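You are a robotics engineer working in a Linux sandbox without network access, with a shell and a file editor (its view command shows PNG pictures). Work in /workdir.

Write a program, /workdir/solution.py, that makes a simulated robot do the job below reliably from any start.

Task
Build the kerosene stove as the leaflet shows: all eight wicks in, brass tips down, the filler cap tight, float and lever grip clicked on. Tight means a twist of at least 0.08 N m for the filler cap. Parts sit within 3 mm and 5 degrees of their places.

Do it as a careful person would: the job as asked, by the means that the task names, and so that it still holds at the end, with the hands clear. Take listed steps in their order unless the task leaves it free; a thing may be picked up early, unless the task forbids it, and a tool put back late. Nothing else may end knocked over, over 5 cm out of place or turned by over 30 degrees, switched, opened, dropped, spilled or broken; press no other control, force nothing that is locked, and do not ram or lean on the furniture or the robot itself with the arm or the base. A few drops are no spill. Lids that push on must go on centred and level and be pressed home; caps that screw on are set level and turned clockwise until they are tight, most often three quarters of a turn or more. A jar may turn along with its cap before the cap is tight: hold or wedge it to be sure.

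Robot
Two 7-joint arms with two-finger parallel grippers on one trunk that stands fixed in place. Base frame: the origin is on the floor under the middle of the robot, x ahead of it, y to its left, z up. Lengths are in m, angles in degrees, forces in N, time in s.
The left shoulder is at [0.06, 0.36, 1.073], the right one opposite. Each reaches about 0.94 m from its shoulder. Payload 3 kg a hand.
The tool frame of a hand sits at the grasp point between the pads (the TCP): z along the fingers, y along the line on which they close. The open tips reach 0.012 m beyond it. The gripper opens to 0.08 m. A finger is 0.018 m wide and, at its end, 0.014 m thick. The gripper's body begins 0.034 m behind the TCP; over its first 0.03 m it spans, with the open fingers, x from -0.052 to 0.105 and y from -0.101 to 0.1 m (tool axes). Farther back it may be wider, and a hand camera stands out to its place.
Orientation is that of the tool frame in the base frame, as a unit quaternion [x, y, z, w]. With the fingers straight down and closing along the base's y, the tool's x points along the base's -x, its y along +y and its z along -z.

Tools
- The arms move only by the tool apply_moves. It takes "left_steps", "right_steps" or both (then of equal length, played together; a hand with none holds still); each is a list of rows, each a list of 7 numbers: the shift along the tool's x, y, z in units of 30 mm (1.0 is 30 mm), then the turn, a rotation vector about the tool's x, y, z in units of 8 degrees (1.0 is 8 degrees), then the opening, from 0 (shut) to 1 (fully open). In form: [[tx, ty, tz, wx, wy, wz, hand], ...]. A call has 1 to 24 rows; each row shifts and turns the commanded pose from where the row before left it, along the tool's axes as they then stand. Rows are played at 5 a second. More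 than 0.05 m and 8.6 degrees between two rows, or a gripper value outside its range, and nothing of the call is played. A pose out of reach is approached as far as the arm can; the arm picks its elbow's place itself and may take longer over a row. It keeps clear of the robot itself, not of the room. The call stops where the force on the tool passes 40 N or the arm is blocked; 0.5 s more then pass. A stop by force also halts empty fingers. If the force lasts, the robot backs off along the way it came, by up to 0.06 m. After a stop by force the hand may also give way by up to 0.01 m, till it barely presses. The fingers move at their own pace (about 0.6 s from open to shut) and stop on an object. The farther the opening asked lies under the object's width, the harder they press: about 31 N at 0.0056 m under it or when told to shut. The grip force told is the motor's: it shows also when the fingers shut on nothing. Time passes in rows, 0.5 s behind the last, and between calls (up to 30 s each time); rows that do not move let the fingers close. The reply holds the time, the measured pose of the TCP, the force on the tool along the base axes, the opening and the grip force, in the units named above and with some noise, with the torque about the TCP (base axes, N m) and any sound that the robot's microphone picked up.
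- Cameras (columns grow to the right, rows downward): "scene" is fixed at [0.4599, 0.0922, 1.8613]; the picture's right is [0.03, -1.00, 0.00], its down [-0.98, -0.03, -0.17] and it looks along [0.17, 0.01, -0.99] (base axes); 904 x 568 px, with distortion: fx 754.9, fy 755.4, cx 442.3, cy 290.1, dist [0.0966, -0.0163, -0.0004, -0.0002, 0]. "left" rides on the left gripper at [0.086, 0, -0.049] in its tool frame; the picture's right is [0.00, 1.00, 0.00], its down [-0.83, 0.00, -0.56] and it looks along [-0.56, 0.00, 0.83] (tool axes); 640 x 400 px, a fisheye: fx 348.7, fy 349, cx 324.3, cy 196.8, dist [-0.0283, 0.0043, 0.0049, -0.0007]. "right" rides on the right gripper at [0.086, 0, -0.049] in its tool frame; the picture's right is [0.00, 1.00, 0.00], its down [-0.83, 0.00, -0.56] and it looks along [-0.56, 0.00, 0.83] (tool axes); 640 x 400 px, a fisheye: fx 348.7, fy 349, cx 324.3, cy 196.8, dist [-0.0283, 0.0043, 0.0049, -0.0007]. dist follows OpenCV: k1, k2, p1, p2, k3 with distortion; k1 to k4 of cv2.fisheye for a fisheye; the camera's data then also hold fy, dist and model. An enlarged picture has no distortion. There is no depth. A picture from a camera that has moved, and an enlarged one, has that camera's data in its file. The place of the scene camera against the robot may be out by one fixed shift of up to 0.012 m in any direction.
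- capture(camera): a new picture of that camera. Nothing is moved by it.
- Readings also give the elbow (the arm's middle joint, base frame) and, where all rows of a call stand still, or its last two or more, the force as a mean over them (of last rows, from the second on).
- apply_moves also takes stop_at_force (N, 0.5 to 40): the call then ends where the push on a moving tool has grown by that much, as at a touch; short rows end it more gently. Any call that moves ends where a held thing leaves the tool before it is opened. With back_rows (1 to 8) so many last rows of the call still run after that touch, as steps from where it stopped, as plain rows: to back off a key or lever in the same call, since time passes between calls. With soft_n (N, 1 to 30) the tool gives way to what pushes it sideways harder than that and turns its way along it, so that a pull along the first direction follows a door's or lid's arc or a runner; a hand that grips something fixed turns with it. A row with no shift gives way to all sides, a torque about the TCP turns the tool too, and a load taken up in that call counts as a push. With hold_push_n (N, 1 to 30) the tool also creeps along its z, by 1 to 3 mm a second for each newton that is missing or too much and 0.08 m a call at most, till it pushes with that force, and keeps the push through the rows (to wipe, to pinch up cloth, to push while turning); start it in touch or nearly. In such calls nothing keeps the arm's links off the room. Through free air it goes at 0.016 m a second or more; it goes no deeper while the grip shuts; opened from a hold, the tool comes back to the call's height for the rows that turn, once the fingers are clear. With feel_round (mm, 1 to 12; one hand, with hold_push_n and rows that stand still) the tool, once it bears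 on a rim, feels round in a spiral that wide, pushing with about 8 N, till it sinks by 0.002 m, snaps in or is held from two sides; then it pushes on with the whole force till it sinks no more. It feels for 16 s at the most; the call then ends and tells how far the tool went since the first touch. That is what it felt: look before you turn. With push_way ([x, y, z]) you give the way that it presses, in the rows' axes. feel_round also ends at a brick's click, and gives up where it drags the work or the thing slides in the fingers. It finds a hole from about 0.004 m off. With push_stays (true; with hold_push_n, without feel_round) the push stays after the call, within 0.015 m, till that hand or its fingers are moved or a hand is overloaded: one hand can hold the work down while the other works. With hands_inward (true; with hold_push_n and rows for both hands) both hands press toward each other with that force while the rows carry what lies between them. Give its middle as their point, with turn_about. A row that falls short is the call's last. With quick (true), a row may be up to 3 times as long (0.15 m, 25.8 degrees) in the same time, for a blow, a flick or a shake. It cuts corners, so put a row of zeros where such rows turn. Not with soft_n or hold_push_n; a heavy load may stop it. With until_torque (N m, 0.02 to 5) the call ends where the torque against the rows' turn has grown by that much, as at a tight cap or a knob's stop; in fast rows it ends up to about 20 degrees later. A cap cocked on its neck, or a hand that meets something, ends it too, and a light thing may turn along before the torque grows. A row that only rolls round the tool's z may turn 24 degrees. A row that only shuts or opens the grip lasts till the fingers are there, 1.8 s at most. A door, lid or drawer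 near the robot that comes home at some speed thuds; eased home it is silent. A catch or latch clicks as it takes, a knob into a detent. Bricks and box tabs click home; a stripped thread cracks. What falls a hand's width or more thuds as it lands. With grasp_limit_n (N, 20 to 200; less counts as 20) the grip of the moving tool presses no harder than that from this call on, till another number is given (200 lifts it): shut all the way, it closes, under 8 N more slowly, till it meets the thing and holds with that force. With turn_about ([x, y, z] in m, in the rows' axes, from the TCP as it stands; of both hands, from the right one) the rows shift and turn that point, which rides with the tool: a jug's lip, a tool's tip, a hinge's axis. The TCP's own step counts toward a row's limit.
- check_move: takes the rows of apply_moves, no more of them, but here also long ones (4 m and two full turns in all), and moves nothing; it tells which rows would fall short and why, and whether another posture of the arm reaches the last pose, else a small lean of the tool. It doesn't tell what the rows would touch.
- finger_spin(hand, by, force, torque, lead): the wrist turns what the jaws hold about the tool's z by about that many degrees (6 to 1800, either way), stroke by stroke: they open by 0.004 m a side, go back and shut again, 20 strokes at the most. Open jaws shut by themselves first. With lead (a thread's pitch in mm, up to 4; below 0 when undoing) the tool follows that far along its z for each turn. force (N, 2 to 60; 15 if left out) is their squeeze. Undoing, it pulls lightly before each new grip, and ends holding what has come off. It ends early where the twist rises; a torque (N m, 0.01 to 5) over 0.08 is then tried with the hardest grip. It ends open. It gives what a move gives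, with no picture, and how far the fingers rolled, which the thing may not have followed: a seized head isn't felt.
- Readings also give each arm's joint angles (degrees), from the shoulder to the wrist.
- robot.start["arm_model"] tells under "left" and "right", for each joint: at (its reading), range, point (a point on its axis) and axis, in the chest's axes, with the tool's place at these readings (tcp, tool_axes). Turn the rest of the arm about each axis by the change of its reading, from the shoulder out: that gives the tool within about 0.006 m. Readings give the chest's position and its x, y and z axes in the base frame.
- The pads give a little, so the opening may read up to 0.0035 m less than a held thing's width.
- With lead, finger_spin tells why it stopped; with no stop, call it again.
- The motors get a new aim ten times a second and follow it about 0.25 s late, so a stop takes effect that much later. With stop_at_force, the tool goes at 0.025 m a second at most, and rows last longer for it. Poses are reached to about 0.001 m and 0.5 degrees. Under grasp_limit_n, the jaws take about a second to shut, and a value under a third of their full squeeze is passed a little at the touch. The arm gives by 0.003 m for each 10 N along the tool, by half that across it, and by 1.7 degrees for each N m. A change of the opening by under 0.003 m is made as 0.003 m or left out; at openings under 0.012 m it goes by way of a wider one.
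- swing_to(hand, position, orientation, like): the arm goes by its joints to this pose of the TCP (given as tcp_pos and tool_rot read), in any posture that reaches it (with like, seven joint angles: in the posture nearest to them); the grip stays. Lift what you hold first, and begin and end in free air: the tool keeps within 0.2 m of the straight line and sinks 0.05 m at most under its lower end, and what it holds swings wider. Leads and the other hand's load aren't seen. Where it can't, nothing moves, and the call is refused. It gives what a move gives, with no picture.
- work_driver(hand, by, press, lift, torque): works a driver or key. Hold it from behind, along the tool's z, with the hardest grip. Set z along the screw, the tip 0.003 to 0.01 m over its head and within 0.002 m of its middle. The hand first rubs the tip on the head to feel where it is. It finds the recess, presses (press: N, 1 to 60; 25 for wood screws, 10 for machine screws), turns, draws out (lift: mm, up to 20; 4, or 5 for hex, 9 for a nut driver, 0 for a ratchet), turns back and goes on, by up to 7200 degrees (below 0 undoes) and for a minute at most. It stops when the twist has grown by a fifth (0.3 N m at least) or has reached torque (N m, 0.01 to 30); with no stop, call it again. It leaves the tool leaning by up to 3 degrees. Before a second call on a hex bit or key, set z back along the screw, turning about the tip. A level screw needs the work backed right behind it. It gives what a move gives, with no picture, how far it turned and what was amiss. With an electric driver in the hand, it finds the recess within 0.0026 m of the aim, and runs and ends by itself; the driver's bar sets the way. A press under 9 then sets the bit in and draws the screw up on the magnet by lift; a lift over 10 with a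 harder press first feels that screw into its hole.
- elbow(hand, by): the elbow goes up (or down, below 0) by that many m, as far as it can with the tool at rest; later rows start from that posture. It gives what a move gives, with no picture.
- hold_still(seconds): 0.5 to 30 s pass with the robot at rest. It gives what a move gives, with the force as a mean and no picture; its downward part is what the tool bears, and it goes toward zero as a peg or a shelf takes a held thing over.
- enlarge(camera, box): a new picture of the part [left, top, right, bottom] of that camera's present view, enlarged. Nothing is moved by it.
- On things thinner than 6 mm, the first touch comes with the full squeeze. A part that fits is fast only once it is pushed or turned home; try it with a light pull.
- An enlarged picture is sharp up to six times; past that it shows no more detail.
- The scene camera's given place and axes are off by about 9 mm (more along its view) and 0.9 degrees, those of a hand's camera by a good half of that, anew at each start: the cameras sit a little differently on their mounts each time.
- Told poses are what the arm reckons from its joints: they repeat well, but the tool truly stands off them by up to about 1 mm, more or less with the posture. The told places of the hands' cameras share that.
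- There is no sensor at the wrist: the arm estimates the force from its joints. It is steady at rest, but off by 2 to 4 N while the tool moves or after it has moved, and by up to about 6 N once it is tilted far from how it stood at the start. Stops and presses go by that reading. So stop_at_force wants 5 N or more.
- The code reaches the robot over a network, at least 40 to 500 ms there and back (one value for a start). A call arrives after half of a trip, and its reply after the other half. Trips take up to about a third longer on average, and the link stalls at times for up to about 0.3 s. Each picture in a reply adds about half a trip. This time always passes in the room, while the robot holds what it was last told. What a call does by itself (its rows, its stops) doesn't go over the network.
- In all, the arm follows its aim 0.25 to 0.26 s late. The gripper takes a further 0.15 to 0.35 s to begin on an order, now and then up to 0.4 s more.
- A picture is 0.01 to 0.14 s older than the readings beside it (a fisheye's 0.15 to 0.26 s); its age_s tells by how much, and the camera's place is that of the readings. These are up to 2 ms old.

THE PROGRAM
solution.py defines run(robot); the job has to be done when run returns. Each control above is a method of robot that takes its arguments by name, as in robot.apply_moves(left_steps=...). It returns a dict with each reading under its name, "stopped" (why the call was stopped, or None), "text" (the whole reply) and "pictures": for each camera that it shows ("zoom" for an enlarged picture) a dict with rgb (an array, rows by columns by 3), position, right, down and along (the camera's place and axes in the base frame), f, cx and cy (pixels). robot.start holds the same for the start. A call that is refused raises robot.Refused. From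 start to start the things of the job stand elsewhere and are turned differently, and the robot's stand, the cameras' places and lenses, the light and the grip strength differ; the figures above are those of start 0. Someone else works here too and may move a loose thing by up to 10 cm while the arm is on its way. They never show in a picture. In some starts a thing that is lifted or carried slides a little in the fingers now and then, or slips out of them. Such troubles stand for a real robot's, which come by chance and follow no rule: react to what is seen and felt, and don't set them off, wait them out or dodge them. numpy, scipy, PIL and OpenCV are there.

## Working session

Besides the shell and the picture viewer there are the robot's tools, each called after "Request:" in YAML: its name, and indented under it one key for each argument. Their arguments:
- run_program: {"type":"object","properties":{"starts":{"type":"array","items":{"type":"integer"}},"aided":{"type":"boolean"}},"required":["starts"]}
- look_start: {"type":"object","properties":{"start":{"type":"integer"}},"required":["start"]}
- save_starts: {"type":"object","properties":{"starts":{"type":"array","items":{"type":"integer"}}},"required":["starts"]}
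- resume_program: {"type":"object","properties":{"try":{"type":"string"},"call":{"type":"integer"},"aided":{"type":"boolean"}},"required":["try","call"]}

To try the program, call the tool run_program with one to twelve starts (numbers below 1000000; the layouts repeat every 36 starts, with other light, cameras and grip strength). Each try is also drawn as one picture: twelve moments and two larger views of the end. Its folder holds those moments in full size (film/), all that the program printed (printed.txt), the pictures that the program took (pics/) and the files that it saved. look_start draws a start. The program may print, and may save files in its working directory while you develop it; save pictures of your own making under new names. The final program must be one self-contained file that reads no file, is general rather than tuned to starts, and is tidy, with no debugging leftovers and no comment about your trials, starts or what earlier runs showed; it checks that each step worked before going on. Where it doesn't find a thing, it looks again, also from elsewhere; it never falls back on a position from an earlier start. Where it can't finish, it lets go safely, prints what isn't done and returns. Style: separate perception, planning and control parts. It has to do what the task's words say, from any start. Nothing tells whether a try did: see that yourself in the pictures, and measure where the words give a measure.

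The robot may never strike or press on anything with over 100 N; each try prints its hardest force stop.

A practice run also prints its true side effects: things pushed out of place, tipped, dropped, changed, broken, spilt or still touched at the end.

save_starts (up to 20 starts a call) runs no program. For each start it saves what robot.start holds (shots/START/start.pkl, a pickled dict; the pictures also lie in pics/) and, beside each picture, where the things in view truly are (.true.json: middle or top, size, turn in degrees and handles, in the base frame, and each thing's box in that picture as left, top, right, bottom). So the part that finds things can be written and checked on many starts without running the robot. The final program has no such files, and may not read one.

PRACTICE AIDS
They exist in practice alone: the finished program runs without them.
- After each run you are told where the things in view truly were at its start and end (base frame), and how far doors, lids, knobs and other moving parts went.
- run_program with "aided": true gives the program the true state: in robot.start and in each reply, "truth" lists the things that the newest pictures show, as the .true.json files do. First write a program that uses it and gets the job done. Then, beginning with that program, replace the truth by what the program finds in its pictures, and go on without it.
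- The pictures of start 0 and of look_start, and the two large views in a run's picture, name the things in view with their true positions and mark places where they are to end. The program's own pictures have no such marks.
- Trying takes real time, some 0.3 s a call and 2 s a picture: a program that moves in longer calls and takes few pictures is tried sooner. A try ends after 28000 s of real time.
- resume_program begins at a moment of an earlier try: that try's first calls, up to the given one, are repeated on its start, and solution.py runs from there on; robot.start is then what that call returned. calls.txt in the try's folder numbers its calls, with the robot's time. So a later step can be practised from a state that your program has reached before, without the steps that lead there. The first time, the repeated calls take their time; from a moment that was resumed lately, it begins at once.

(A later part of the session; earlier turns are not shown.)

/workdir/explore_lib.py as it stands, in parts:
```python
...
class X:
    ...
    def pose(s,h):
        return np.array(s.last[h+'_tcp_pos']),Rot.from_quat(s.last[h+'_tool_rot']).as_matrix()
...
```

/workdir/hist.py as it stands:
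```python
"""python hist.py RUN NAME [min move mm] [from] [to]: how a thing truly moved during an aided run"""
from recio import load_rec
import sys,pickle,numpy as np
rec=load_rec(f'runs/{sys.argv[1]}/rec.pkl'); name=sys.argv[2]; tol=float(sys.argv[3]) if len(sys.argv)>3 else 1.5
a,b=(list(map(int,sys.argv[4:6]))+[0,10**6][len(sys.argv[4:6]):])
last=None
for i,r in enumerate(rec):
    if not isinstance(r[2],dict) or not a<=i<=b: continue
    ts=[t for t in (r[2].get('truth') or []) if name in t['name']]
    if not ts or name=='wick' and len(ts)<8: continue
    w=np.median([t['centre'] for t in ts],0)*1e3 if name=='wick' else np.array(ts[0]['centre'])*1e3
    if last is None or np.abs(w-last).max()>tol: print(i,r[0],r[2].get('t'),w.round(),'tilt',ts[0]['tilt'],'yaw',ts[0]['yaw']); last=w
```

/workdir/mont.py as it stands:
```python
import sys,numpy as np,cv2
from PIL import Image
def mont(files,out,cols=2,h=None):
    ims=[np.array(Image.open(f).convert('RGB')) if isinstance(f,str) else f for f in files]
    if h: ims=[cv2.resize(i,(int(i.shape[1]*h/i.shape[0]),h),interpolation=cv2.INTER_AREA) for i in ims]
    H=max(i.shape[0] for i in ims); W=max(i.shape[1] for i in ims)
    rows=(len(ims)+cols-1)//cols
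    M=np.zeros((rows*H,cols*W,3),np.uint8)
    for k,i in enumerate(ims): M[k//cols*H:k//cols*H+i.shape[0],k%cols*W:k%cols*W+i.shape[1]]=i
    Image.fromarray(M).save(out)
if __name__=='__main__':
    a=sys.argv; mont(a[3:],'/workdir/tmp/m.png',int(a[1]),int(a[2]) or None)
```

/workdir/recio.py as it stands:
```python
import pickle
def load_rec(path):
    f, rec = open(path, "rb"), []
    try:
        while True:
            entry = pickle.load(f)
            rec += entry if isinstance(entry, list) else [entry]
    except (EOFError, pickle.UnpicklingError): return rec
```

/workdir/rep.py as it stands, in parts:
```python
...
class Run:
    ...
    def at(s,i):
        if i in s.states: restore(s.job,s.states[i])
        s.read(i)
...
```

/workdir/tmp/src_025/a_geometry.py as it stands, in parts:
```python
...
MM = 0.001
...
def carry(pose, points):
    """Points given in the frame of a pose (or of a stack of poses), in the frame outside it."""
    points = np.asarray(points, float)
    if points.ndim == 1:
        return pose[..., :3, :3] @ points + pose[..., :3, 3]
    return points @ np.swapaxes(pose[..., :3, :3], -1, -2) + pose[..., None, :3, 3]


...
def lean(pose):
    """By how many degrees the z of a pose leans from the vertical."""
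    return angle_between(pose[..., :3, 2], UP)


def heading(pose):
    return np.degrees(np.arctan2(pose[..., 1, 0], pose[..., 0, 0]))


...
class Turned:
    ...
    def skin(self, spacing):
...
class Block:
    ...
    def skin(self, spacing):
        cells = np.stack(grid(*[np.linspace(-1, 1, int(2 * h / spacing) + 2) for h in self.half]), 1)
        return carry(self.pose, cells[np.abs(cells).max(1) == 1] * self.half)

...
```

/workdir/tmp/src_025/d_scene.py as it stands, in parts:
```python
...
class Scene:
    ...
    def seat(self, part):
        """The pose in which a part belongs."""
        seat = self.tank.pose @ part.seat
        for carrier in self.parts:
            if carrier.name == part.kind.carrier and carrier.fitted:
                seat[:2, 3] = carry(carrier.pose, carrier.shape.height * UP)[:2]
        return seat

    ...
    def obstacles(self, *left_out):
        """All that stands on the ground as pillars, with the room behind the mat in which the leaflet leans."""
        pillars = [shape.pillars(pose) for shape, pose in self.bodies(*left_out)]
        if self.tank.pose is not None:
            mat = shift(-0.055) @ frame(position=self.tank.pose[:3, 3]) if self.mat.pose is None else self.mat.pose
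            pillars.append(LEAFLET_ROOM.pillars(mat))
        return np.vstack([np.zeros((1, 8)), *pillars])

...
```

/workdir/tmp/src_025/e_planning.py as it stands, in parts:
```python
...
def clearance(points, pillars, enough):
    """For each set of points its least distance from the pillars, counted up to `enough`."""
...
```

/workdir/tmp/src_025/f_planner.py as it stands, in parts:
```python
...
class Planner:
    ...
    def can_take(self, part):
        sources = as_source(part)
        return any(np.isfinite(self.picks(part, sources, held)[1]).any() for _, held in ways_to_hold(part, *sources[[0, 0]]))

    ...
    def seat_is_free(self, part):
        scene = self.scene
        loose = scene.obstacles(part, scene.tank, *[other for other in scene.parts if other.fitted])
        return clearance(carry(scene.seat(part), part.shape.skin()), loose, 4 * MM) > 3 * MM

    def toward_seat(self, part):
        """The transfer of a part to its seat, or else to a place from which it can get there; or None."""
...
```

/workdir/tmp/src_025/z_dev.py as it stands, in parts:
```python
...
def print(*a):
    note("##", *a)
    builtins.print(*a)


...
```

```bash
cd /workdir && sed -n '/^MOVE lever grip lever grip left 4.3/,/## Taking/p' runs/025_start147/log.txt | cut -c1-250; python hist.py 025_start147 'lever grip' | head -20; python hist.py 025_start147 'pot stand' | head
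```

```text
MOVE lever grip lever grip left 4.3 175/-27>120/-27 final=True
  115 apply r  n12 t241.0 [0.4404, -0.4602, 1.0903] yaw-120 tilt-28 q[-27, -29, 1, 148, 32, 64, -102] F[-1.3, 1.0, 1.4] Tz-0.23 w0.08   cpu11.3
  116 apply l  n1 t242.9 [0.4404, 0.4585, 1.091] yaw120 tilt-28 q[-32, -30, 5, 147, 34, 65, -102] F[0.5, 2.5, 0.5] Tz0.07 w0.0368   
  118 apply l  n22 t248.5 [0.5271, 0.1765, 0.8316] yaw175 tilt-27 q[52, 27, -19, 125, 139, -8, -109] F[1.4, 0.0, 1.6] Tz0.28 w0.0368   
  119 apply l  n4 t250.0 [0.527, 0.1763, 0.8078] yaw175 tilt-27 q[55, 31, -23, 125, 140, -4, -108] F[3.6, 0.1, 2.4] Tz0.24 w0.0368   
  121 enlar l {'box': [245, 131, 405, 291]}    
CONFIRM lever grip 0.87 () moved [0.4, 0.4, 0.0] by 0.0 yaw 0.0 [true1: err [0.0, 0.5, 0.1] tilt 0 vs 0.0]
  122 apply l {'stop_at_force': 12} n1 t252.7 [0.5268, 0.1771, 0.8037] yaw175 tilt-27 q[56, 31, -23, 125, 141, -4, -108] F[3.2, 0.8, 2.0] Tz0.3 w0.0368   
  123 apply l {'stop_at_force': 12} n3 t254.0 [0.5272, 0.1775, 0.7938] yaw175 tilt-27 q[57, 33, -25, 124, 141, -3, -108] F[1.7, 0.8, 1.2] Tz0.36 w0.0368   
  124 apply l {'stop_at_force': 12} n4 t255.6 [0.5279, 0.1771, 0.7754] yaw175 tilt-27 q[57, 36, -25, 123, 145, 0, -110] F[2.0, 1.4, 1.8] Tz0.26 w0.0368   
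  125 apply l {'stop_at_force': 12} n3 t256.9 [0.5259, 0.1781, 0.7703] yaw175 tilt-27 q[58, 37, -26, 123, 145, 0, -110] F[2.7, 0.7, 0.6] Tz0.38 w0.0368   
  126 apply l  n1 t258.2 [0.5258, 0.1781, 0.7704] yaw175 tilt-27 q[58, 37, -26, 123, 145, 0, -110] F[2.8, 0.6, 0.4] Tz0.38 w0.0219   
  127 apply l  n5 t260.0 [0.5262, 0.1781, 0.8165] yaw175 tilt-27 q[54, 29, -22, 125, 140, -5, -109] F[3.8, 0.9, 0.8] Tz0.13 w0.0219   
  129 apply l  n7 t262.4 [0.5273, 0.1774, 0.9245] yaw175 tilt-27 q[24, 15, 8, 123, 142, -22, -120] F[0.9, 1.5, -0.4] Tz0.01 w0.0219   
  130 apply l  n9 t264.4 [0.6576, 0.1247, 0.9228] yaw148 tilt-27 q[5, 39, 22, 85, 164, -32, -181] F[1.1, 0.7, 1.4] Tz0.07 w0.0221   
  131 apply l {'stop_at_force': 15} n7 t267.8 [0.6575, 0.1255, 0.8537] yaw148 tilt-27 q[1, 45, 30, 88, 146, -27, -165] F[2.9, -0.5, 1.2] Tz0.21 w0.0216   
  133 enlar l {'box': [140, 151, 418, 400]}    
TANK tank 0.68 () moved [0.5, -1.2, 0.0] by 0.0 yaw -0.3 
  134 enlar l {'box': [237, 240, 408, 400]}    
  136 enlar r {'box': [233, 150, 363, 280]}    
  137 enlar r {'box': [357, 234, 380, 258]}    
  LIKELIEST [0.71, 0.73, 0.83]
HELD lever grip 0.83 (2,) moved [1.9, -1.0, -0.4] by 1.2 yaw 0.1 [true1: err [0.2, 0.1, 0.2] tilt 2 vs 1.0]
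  138 apply l {'stop_at_force': 12} n19 t275.3 [0.692, 0.1111, 0.8538] yaw142 tilt-28 q[4, 53, 25, 72, 163, -33, -191] F[0.9, -1.0, 0.7] Tz0.14 w0.0216   
  139 apply l {'stop_at_force': 12} n15 t276.4 [0.6934, 0.1105, 0.8547] yaw140 tilt-28 q[4, 53, 25, 72, 163, -32, -192] F[1.3, -0.4, 1.3] Tz0.06 w0.0216   
  140 apply l {'stop_at_force': 12} n14 t277.5 [0.696, 0.11, 0.8554] yaw140 tilt-28 q[4, 54, 26, 70, 162, -33, -193] F[1.2, -1.0, 1.2] Tz0.08 w0.0216   
  141 apply l {'stop_at_force': 12} n14 t278.6 [0.6976, 0.1087, 0.8566] yaw139 tilt-28 q[4, 54, 26, 70, 162, -33, -193] F[1.3, -1.7, 0.8] Tz0.07 w0.0216   
  143 apply l  n2 t281.0 [0.6979, 0.1091, 0.8541] yaw139 tilt-28 q[4, 54, 26, 70, 162, -33, -193] F[1.5, -1.8, 1.5] Tz0.21 w0.0216   
  144 apply l  n2 t282.1 [0.6978, 0.1086, 0.8522] yaw139 tilt-29 q[2, 55, 30, 71, 156, -33, -189] F[0.4, -0.7, 0.4] Tz0.14 w0.0216   
  145 apply l  n2 t283.2 [0.6978, 0.1091, 0.8496] yaw139 tilt-28 q[2, 55, 30, 70, 156, -33, -189] F[0.9, -0.3, 0.7] Tz0.15 w0.0216   
  146 apply l  n2 t284.3 [0.6977, 0.1091, 0.8471] yaw139 tilt-28 q[2, 56, 30, 70, 156, -33, -189] F[0.9, -0.6, 1.1] Tz0.21 w0.0216   
  147 apply l  n2 t285.5 [0.698, 0.1082, 0.8441] yaw139 tilt-28 q[0, 57, 34, 71, 150, -33, -185] F[1.6, 0.0, 0.9] Tz0.17 w0.0216   
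  148 apply l  n2 t286.6 [0.6978, 0.1084, 0.8418] yaw139 tilt-28 q[0, 57, 34, 71, 150, -33, -185] F[1.4, -0.8, 1.2] Tz0.29 w0.0216   
  149 apply l  n2 t287.7 [0.698, 0.1087, 0.8392] yaw139 tilt-28 q[0, 57, 34, 71, 150, -33, -185] F[1.2, -0.7, 0.5] Tz0.34 w0.0216   
  150 apply l  n2 t288.8 [0.6975, 0.1084, 0.8375] yaw139 tilt-28 q[-1, 58, 37, 71, 144, -34, -181] F[1.4, 0.4, 3.9] Tz0.14 w0.0216   
  151 apply l  n2 t289.9 [0.6977, 0.1092, 0.8362] yaw139 tilt-28 q[-1, 58, 37, 71, 144, -34, -181] F[1.2, 0.0, 2.8] Tz0.12 w0.0216   
  152 apply l  n2 t291.1 [0.6974, 0.109, 0.8348] yaw139 tilt-27 q[-1, 59, 37, 70, 144, -35, -181] F[2.1, -0.2, 5.5] Tz0.17 w0.0216   
  153 apply l  n2 t292.2 [0.6979, 0.1088, 0.8336] yaw139 tilt-27 q[-1, 59, 37, 70, 144, -35, -181] F[2.5, -0.4, 8.9] Tz0.21 w0.0216   
  154 apply l  n2 t293.3 [0.6991, 0.1076, 0.8323] yaw139 tilt-27 q[-1, 60, 38, 69, 143, -35, -182] F[4.6, -2.0, 13.7] Tz0.0 w0.0216   
  155 apply l  n2 t294.4 [0.7009, 0.1068, 0.8314] yaw139 tilt-27 q[-1, 60, 38, 68, 143, -35, -182] F[1.3, 0.8, 14.9] Tz0.19 w0.0216   
  156 apply l  n2 t295.6 [0.7048, 0.1044, 0.8308] yaw139 tilt-28 q[0, 61, 38, 67, 143, -35, -182] F[1.2, 0.5, 18.0] Tz0.2 w0.0216   
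  157 apply l  n2 t296.7 [0.6994, 0.1079, 0.8229] yaw139 tilt-27 q[-1, 61, 37, 69, 143, -34, -181] F[8.3, -6.4, 6.4] Tz0.23 w0.0216   
PRESSED -33.9 [7.0, -4.7, 5.6] False
  158 apply l  n1 t297.6 [0.6997, 0.1072, 0.8228] yaw139 tilt-28 q[2, 59, 30, 68, 154, -33, -189] F[4.7, -1.8, 1.0] Tz-0.07 w0.0216   
  159 apply l  n1 t298.7 [0.6996, 0.1069, 0.8229] yaw139 tilt-28 q[2, 59, 31, 68, 154, -33, -189] F[4.4, -2.2, 0.7] Tz0.09 w0.0327   
  160 apply l  n5 t300.1 [0.6989, 0.1083, 0.8366] yaw139 tilt-28 q[4, 57, 25, 68, 163, -33, -194] F[1.3, 0.8, 0.8] Tz-0.06 w0.0327   
  162 enlar l {'box': [124, 140, 449, 400]}    
TANK tank 0.61 () moved [-3.0, 1.8, 0.0] by 0.0 yaw 0.4 
  163 enlar l {'box': [318, 298, 447, 400]}    
  164 enlar r {'box': [234, 150, 365, 280]}    
  165 enlar r {'box': [286, 230, 320, 264]}    
  LIKELIEST [0.04, 0.15, 0.03, 0.08]
SEAT lever grip 0.15 (2,) moved [93.8, -36.1, 7.9] by 1.6 yaw 170.5 [true1: err [89.0, -33.1, 60.1] tilt 0 vs 0.9]
## Taking stock: the lever grip is not on its seat
0 start 0.0 [528. 177. 762.] tilt 0 yaw 41.0
127 apply_moves 260.0 [528. 178. 809.] tilt 0 yaw 42.0
129 apply_moves 262.4 [529. 177. 916.] tilt 0 yaw 42.0
130 apply_moves 264.4 [659. 124. 915.] tilt 0 yaw 15.0
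131 apply_moves 267.8 [660. 124. 845.] tilt 2 yaw 29.0
138 apply_moves 275.3 [694. 109. 845.] tilt 3 yaw 22.0
139 apply_moves 276.4 [696. 108. 846.] tilt 3 yaw 22.0
140 apply_moves 277.5 [698. 108. 847.] tilt 3 yaw 21.0
141 apply_moves 278.6 [700. 107. 848.] tilt 3 yaw 20.0
143 apply_moves 281.0 [700. 107. 846.] tilt 3 yaw 20.0
144 apply_moves 282.1 [700. 107. 844.] tilt 4 yaw 21.0
145 apply_moves 283.2 [700. 107. 841.] tilt 3 yaw 20.0
146 apply_moves 284.3 [700. 107. 839.] tilt 3 yaw 20.0
147 apply_moves 285.5 [701. 106. 836.] tilt 3 yaw 20.0
148 apply_moves 286.6 [700. 106. 833.] tilt 3 yaw 20.0
149 apply_moves 287.7 [701. 106. 831.] tilt 3 yaw 20.0
150 apply_moves 288.8 [700. 107. 829.] tilt 3 yaw 20.0
152 apply_moves 291.1 [700. 107. 826.] tilt 2 yaw 20.0
154 apply_moves 293.3 [701. 106. 824.] tilt 2 yaw 20.0
155 apply_moves 294.4 [703. 105. 823.] tilt 3 yaw 20.0
0 start 0.0 [751. 317. 821.] tilt 0 yaw 7.0
157 apply_moves 296.7 [744. 320. 821.] tilt 0 yaw 8.0
652 apply_moves 1081.2 [743. 318. 821.] tilt 0 yaw 8.0
653 apply_moves 1082.5 [743. 319. 840.] tilt 0 yaw 8.0
655 apply_moves 1083.8 [743. 318. 847.] tilt 0 yaw 8.0
656 apply_moves 1085.5 [748. 432. 848.] tilt 0 yaw 29.0
657 apply_moves 1086.8 [748. 432. 837.] tilt 1 yaw 29.0
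663 apply_moves 1093.0 [746. 434. 832.] tilt 0 yaw 30.0
664 apply_moves 1093.9 [745. 434. 828.] tilt 0 yaw 30.0
665 apply_moves 1095.2 [746. 433. 824.] tilt 0 yaw 30.0
```

```bash
cd /workdir && cat > tmp/y.py <<'E'
from rep import *
import time
R=Run('025_start147'); n=max(R.states); R.at(n); sc=R.scene; pl=R.planner
print('tank',sc.tank.pose[:3,3],heading(sc.tank.pose),'rack',sc.rack.pose[:3,3],heading(sc.rack.pose))
for p in sc.parts: print(p.name,p.fitted,None if p.pose is None else (p.middle*1e3,round(lean(p.pose),1)))
w=sc.parts[3]
print(pl.seat_is_free(w),pl.can_take(w))
for w in sc.parts[3:11]:
    loose = sc.obstacles(w, sc.tank, *[o for o in sc.parts if o.fitted]); print(clearance(carry(sc.seat(w), w.shape.skin()), loose, 4 * MM), pl.can_take(w), pl.toward_seat(w) is not None)
E
python < tmp/y.py
```

```text
tank [ 0.74 -0.03  0.75] 0.4279220068503444 rack [0.59 0.17 0.75] 0.04033941835157856
lever grip True (array([793.34,  70.92, 819.25]), np.float64(1.3))
float True (array([ 779.46, -101.03,  819.12]), np.float64(0.6))
filler cap True (array([652.7 , -29.1 , 811.15]), np.float64(0.6))
wick False (array([567.03, 118.46, 796.44]), np.float64(0.0))
wick False (array([567.18, 118.29, 796.44]), np.float64(0.0))
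wick False (array([566.97, 156.77, 796.44]), np.float64(0.0))
wick False (array([567.14, 156.55, 796.44]), np.float64(0.0))
wick False (array([566.83, 194.76, 796.44]), np.float64(0.0))
wick False (array([567.04, 194.64, 796.44]), np.float64(0.0))
wick False (array([566.98, 194.58, 796.44]), np.float64(0.0))
wick False (array([566.88, 194.48, 796.44]), np.float64(0.0))
inner sleeve False (array([ 551.39, -176.33,  795.59]), np.float64(0.0))
outer sleeve False (array([ 544.43, -316.04,  794.09]), np.float64(0.0))
heat jacket False (array([ 760.1 , -380.22,  791.59]), np.float64(0.0))
flame plate False (array([ 633.09, -388.47,  760.59]), np.float64(0.0))
pot stand False (array([744.91, 431.94, 813.6 ]), np.float64(4.9))
True False
0.004 False False
0.004 False False
0.004 False False
0.004 False False
0.004 False False
0.004 False False
0.004 False False
0.004 False False
```

```bash
cd /workdir && wc -l src/*.py && cat build.sh && cat src/g_control.py
```

```text
   307 src/a_geometry.py
   103 src/b_shapes.py
   194 src/c_vision.py
   382 src/d_scene.py
   122 src/e_planning.py
   383 src/f_planner.py
   161 src/g_control.py
   203 src/h_lookout.py
   302 src/y_job.py
   191 src/z_dev.py
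  2348 total
#!/bin/bash
cd /workdir
if [ "$1" = dev ]; then cat src/[a-z]_*.py > solution.py; [ -n "$2" ] && printf "\n$2\n" >> solution.py
else cat src/[a-y]_*.py | python -c "
import sys,re
s=sys.stdin.read()
s=s.replace('\n\ndef DBG(*a):\n    pass\n','')
s=re.sub(r'(?m)^ *DBG\(.*\n','',s)
sys.stdout.write(s)" > solution.py; fi
python -m py_compile solution.py && wc -l solution.py


# ======================================================================================
# Control
# ======================================================================================

CAP_SQUEEZE, FULL_SQUEEZE = 26, 200         # N; with the first the pads slip on the tight cap before the tank turns
TIGHT = 0.08                                # N m
STRAY = 0.1                                 # how far someone may have moved a loose part
PATIENCE = 30                               # steps in a row that fit no part; a setback counts as three


class Setback(Exception):
    """A step did not work; the job takes stock and tries again."""


class Replan(Exception):
    """A plan turned out not to fit; the job makes another."""


class Arm:
    """One arm with its gripper and camera, and its latest readings."""

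    def __init__(self, robot, hand):
        self.robot, self.hand = robot, hand
        self.offset, self.mount = np.zeros(3), np.eye(4)
        self.load = self.grasp = None
        self.clicked = self.swung = False
        self.read(robot.start)
        chest = frame(np.array(robot.start["chest axes"]).T, robot.start["chest position"])
        self.kinematics = Kinematics(robot.start["arm_model"][hand], chest, self.pose)
        self.fisheye = robot.start["pictures"][hand]
        self.lens = inverse(self.pose) @ camera_pose(self.fisheye)
        self.opening = self.width

    def read(self, reply):
        def value(name):
            return np.array(reply[f"{self.hand}_{name}"], float)
        self.pose = frame(Rotation.from_quat(value("tool_rot")).as_matrix(), value("tcp_pos") + self.offset)
        self.joints, self.width = value("joint angles"), float(value("gripper_width"))
        self.force, self.torque = value("wrist_force"), value("torque")
        self.stopped = reply["stopped"]
        self.clicked |= any(sound in str(reply.get("heard")) for sound in ("snap", "click"))
        self.settled = False
        if self.load:
            self.load.pose = self.pose @ inverse(self.grasp)
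            self.check_hold()

    def rows(self, poses, start=None):
        poses = np.array([self.pose if start is None else start, *poses])
        steps = untwist(inverse(poses[:-1]) @ poses[1:]) / np.repeat([0.03, np.radians(8)], 3)
        return [[*map(float, step), float(np.clip(self.opening / FULL_WIDTH, 0, 1))] for step in steps]

    def can_follow(self, poses):
        reply = self.robot.check_move(**{self.hand + "_steps": self.rows(poses[::-(len(poses) // 24 + 1)][::-1])})
        return not any("fall short" in key for key in reply)

    def follow(self, poses, start=None, **options):
        """Moves the tool through the poses; False if it was stopped on the way."""
        rows = self.rows(poses, start)
        for first in range(0, len(rows), 24):
            self.read(self.robot.apply_moves(**{self.hand + "_steps": rows[first:first + 24]}, **options))
            if self.stopped:
                return False
        return True

    def glide(self, goal, pace=STEADY, **options):
        return self.follow(paced(straight(self.pose, goal), pace), **options)

    def swing(self, pose, joints):
        self.read(self.robot.swing_to(hand=self.hand, position=pose[:3, 3].tolist(), like=joints.tolist(),
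                                      orientation=Rotation.from_matrix(pose[:3, :3]).as_quat().tolist()))

    def set_jaws(self, opening, **options):
        self.opening = opening
        self.follow([self.pose], **options)

    def holds(self, part, grasp):
        """Whether the opening is what it is with that part held so."""
        return -3.5 * MM < self.width - thickness(part, grasp) < 2.5 * MM

    def check_hold(self):
        """Tells whether the load is still between the pads as it was."""
        part = self.load
        if "left the tool" in str(self.stopped) or self.width < 1 * MM and not self.holds(part, self.grasp):
            self.load = None
            part.lose()
            raise Setback(f"the {part.name} has slipped out of the fingers")
        if not (self.swung or self.holds(part, self.grasp)):
            self.swung = True
            raise Setback(f"the {part.name} has turned in the fingers")

    def cargo(self):
        """Points all over the load in the tool frame, and wherever it may be if it has swung in the fingers."""
        points = carry(inverse(self.grasp), self.load.shape.skin(6 * MM)) if self.load else np.zeros((0, 3))
        if self.swung:
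            nod, roll = grid(*[np.arange(-90, 91, 22.5)] * 2)
            points = np.vstack([points, *carry(turn("y", nod) @ turn("x", roll), points[::29])])
        return points

    def settle(self):
        if not self.settled:
            self.read(self.robot.hold_still(seconds=0.5))
            self.settled = True

    def look(self, target, radius):
        """A view of the ball of that radius about the target, or None if it lies outside the camera's picture."""
        self.settle()
        local = carry(inverse(self.pose @ self.lens @ self.mount), target)
        off_axis, (rows, columns) = np.arctan2(np.hypot(*local[:2]), local[2]), self.fisheye["rgb"].shape[:2]
        bent = off_axis * (1 + np.dot(self.fisheye["dist"], off_axis ** np.arange(2, 10, 2)))
        middle = np.array([self.fisheye["cx"], self.fisheye["cy"]]) + self.fisheye["f"] * bent * unit(local[:2])
        half = self.fisheye["f"] * np.arctan(radius / np.linalg.norm(local))
        box = np.clip([middle - half, middle + half], 0, [columns, rows]).round().astype(int)
        if off_axis > 1.3 or np.any(box[1] - box[0] < max(0.7 * half, 12)):
            return None
        picture = self.robot.enlarge(camera=self.hand, box=box.ravel().tolist())["pictures"]["zoom"]
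        return View(picture, self.pose, self.lens, self.mount, self.width)


class Mover:
    """Takes the arms from place to place, one at a time, while the other rests out of the way."""

    def __init__(self, arms, planner):
        self.arms, self.planner = arms, planner

    def rest(self, arm):
        """Takes an arm to its resting place and unwinds its joints there."""
        goal = rest_pose(arm.hand)
        if np.linalg.norm((arm.pose - goal)[:3, 3]) > 0.02:
            self.drive(arm, self.planner.route(arm, goal, STRAY) or self.planner.route(arm, goal))
        joints = arm.kinematics.solve(goal[None])[0][0]
        if np.abs(arm.joints - joints).max() > 30:
            arm.swing(goal, joints)
        if not arm.load and arm.opening < FULL_WIDTH:
            arm.set_jaws(FULL_WIDTH)

    def travel(self, arm, goal, onward=None, opening=None):
        """Takes an arm to the goal, in a posture from which it also reaches the pose `onward`."""
        for other in self.arms:
            if other is not arm:
                self.rest(other)
        beyond = [] if onward is None else [straight(goal, onward)]
        for _ in range(2):
            if opening is not None:
                arm.set_jaws(opening)
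            for stray in (STRAY, 0):
                route = self.planner.route(arm, goal, stray)
                if route and arm.can_follow(np.vstack([paced(way, FAST) for way in (*route, *beyond) if way])):
                    return self.drive(arm, route)
            self.rest(arm)
        self.planner.shunned.append((arm, goal if onward is None else onward))
        raise Replan(f"the {arm.hand} arm cannot get there")

    def drive(self, arm, route):
        if route is None:
            raise Setback(f"the {arm.hand} arm has no free way")
        for way, pace, guard in zip(route, (STEADY, FAST, STEADY), ({}, {}, {"stop_at_force": 15} if arm.load else {})):
            ends = way(np.array([0.0, 1.0])) if way else None
            if way and np.abs(ends[1] - ends[0]).max() > 1 * MM and not arm.follow(paced(way, pace), ends[0], **guard):
                raise Setback(f"the {arm.hand} arm was stopped: {arm.stopped}")
```

```bash
cd /workdir && cat src/e_planning.py
```

```text
# ======================================================================================
# Planning
# ======================================================================================

FAST, STEADY, SLOW, SINKING = 0.048, 0.02, 0.009, 0.013     # metres a row


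class Kinematics:
    """One arm's joints: where they put the tool, and which angles reach a pose with the elbow up."""

    def __init__(self, model, chest, tool):
        self.at, (self.low, self.high) = np.array(model["at"]), np.array(model["range"]).T
        self.points, self.axes = carry(chest, model["point"]), unit(np.array(model["axis"]) @ chest[:3, :3].T)
        self.tool = tool
        swing, stretch, nod, roll = grid(np.arange(-90, 91, 15), (0, 0.5, 1), (-35, 0, 35),
                                         np.arange(self.low[6] + 15, self.high[6], 20))
        self.seeds = np.stack([swing, 70 * stretch - 25, 0 * roll, 150 - 95 * stretch, 0 * roll,
                               55 + 25 * stretch + nod, roll], 1)
        self.seed_poses = self.forward(self.seeds)[0]

    def forward(self, joints):
        """The tool's pose, and a point on each joint's axis and that axis."""
        pose, points, axes = frame(position=0 * joints[..., :3]), [], []
        for i, (point, axis) in enumerate(zip(self.points, self.axes)):
            points.append(carry(pose, point))
            axes.append(pose[..., :3, :3] @ axis)
            angle, cross = np.radians(joints[..., i] - self.at[i])[..., None, None], np.cross(np.eye(3), axis)
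            rotation = np.eye(3) + np.sin(angle) * cross + (1 - np.cos(angle)) * (cross @ cross)
            pose = pose @ frame(rotation, point - rotation @ point)
        return pose @ self.tool, np.stack(points, -2), np.stack(axes, -2)

    def solve(self, poses):
        """Joint angles for a stack of poses, and how strained they are (infinite where none reach)."""
        weights = np.array([0.1, 0.1, 0.1, 1])
        a, b = [(p[:, :3] * weights).reshape(len(p), -1) for p in (poses, self.seed_poses)]
        joints = self.seeds[KDTree(b).query(a)[1]]
        for k in range(24):
            tool, points, axes = self.forward(joints)
            rotation = Rotation.from_matrix(poses[:, :3, :3] @ np.swapaxes(tool[:, :3, :3], 1, 2)).as_rotvec()
            miss = np.hstack([poses[:, :3, 3] - tool[:, :3, 3], 0.3 * rotation])
            slopes = np.concatenate([np.cross(axes, tool[:, None, :3, 3] - points), 0.3 * axes], 2)
            pull = np.array([0, 0, 0.003, 0, 0, 0, 0]) * (k < 18)
            gain = slopes @ np.swapaxes(slopes, 1, 2) + np.diag(pull + 0.001)
            step = np.linalg.solve(gain, slopes @ miss[..., None] - (pull * np.radians(joints))[..., None])[..., 0]
            step /= np.maximum(np.abs(step).max(1, keepdims=True) / 0.4, 1)
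            joints = np.clip(joints + np.degrees(step), self.low + 4, self.high - 4)
        room = np.minimum(joints - self.low, self.high - joints)
        strain = np.sum(np.clip(1 - room / 25, 0, 1) ** 2, 1) * 2 + (np.maximum(70 - joints[:, 3], 0) / 22) ** 2
        strain += (joints[:, 2] / 40) ** 2 + (joints[:, 4] / 110) ** 2
        return joints, np.where((np.linalg.norm(miss, axis=1) < 2 * MM) & (joints[:, 3] > 40), strain, np.inf)

    def bones(self, joints):
        """Eight points along the forearm, and two along the hand."""
        tool, points, _ = self.forward(joints)
        elbow, wrist = points[..., 3:4, :], points[..., 5:6, :]
        hand = carry(tool, [[0, 0, -0.2], [0, 0, -0.08]])
        return np.concatenate([elbow + np.linspace(0, 1, 8)[:, None] * (wrist - elbow), hand], -2)


def clearance(points, pillars, enough):
    """For each set of points its least distance from the pillars, counted up to `enough`."""
    flat = points.reshape(-1, 3)
    gaps = np.full(len(flat), enough)
    low = np.flatnonzero(flat[:, 2] < pillars[:, 7].max() + enough)
    low = low[np.argsort(flat[low, 2])]
    xs, ys, zs = flat[low].T.copy()
    for x, y, yaw, length, width, inner, outer, top in pillars:
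        count, span = np.searchsorted(zs, top + enough), np.hypot(length, width) + outer + enough
        near = np.flatnonzero((np.abs(xs[:count] - x) < span) & (np.abs(ys[:count] - y) < span))
        (cos, sin), dx, dy = polar(1, yaw), xs[near] - x, ys[near] - y
        out = np.hypot(np.maximum(np.abs(cos * dx + sin * dy) - length, 0),
                       np.maximum(np.abs(cos * dy - sin * dx) - width, 0))
        gap = np.hypot(np.maximum(np.maximum(inner - out, out - outer), 0), np.maximum(zs[near] - top, 0))
        gaps[low[near]] = np.minimum(gaps[low[near]], gap)
    return gaps.reshape(points.shape[:-1]).min(-1)


def gaps_at(poses, skin, pillars, least, enough):
    """The clearance of a skin at each pose; where that is under `least`, a sparse part of the skin tells."""
    gaps = np.full(len(poses), enough)
    for step in (23, 5, 1):
        free = np.flatnonzero(gaps >= least)
        for some in batches(len(free), 250_000 * step // len(skin)):
            gaps[free[some]] = clearance(carry(poses[free[some]], skin[::step]), pillars, enough if step == 1 else least)
    return gaps


def straight(start, goal, spin=None):
    """The way from start to goal, as a function of the share done; `spin` is its turn about the vertical."""
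    if spin is None:
        spin = wrapped(heading(goal @ turn("z", 90)) - heading(start @ turn("z", 90)))
    rest = untwist(inverse(start) @ turn("z", -spin) @ goal)[3:]

    def way(share):
        poses = turn("z", share * spin) @ start @ twist(np.outer(share, [0, 0, 0, *rest]))
        poses[:, :3, 3] = start[:3, 3] + np.outer(share, (goal - start)[:3, 3])
        return poses
    return way


def jointwise(kinematics, start, goal, ends):
    """The way on which all joints turn evenly between the two sets of angles in `ends`."""
    first, last = untwist(inverse(kinematics.forward(ends)[0]) @ np.array([start, goal]))

    def way(share):
        mix = share[:, None]
        return kinematics.forward(ends[0] + mix * (ends[1] - ends[0]))[0] @ twist(first + mix * (last - first))
    return way


def paced(way, pace):
    """Poses along a way that ease in and out, at most `pace` and 8 degrees apart, and that sink gently."""
    share = np.linspace(0, 1, 41)
    poses = way(share)
    steps = np.linalg.norm(untwist(inverse(poses[:-1]) @ poses[1:]).reshape(-1, 2, 3), axis=2)
    steps = np.column_stack([steps, -np.diff(poses[:, 2, 3])]) / [pace, np.radians(8), SINKING]
    rows = np.concatenate([[0], np.cumsum(steps.max(1) + 1e-6)])
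    count = int(np.ceil(rows[-1] + 1.5)) if rows[-1] > 0.5 else 1
    speeds = np.minimum(np.minimum(np.arange(1, count + 1), np.arange(count, 0, -1)) / 2.5, 1)
    return way(np.interp(np.cumsum(speeds) / speeds.sum() * rows[-1], rows, share))
```

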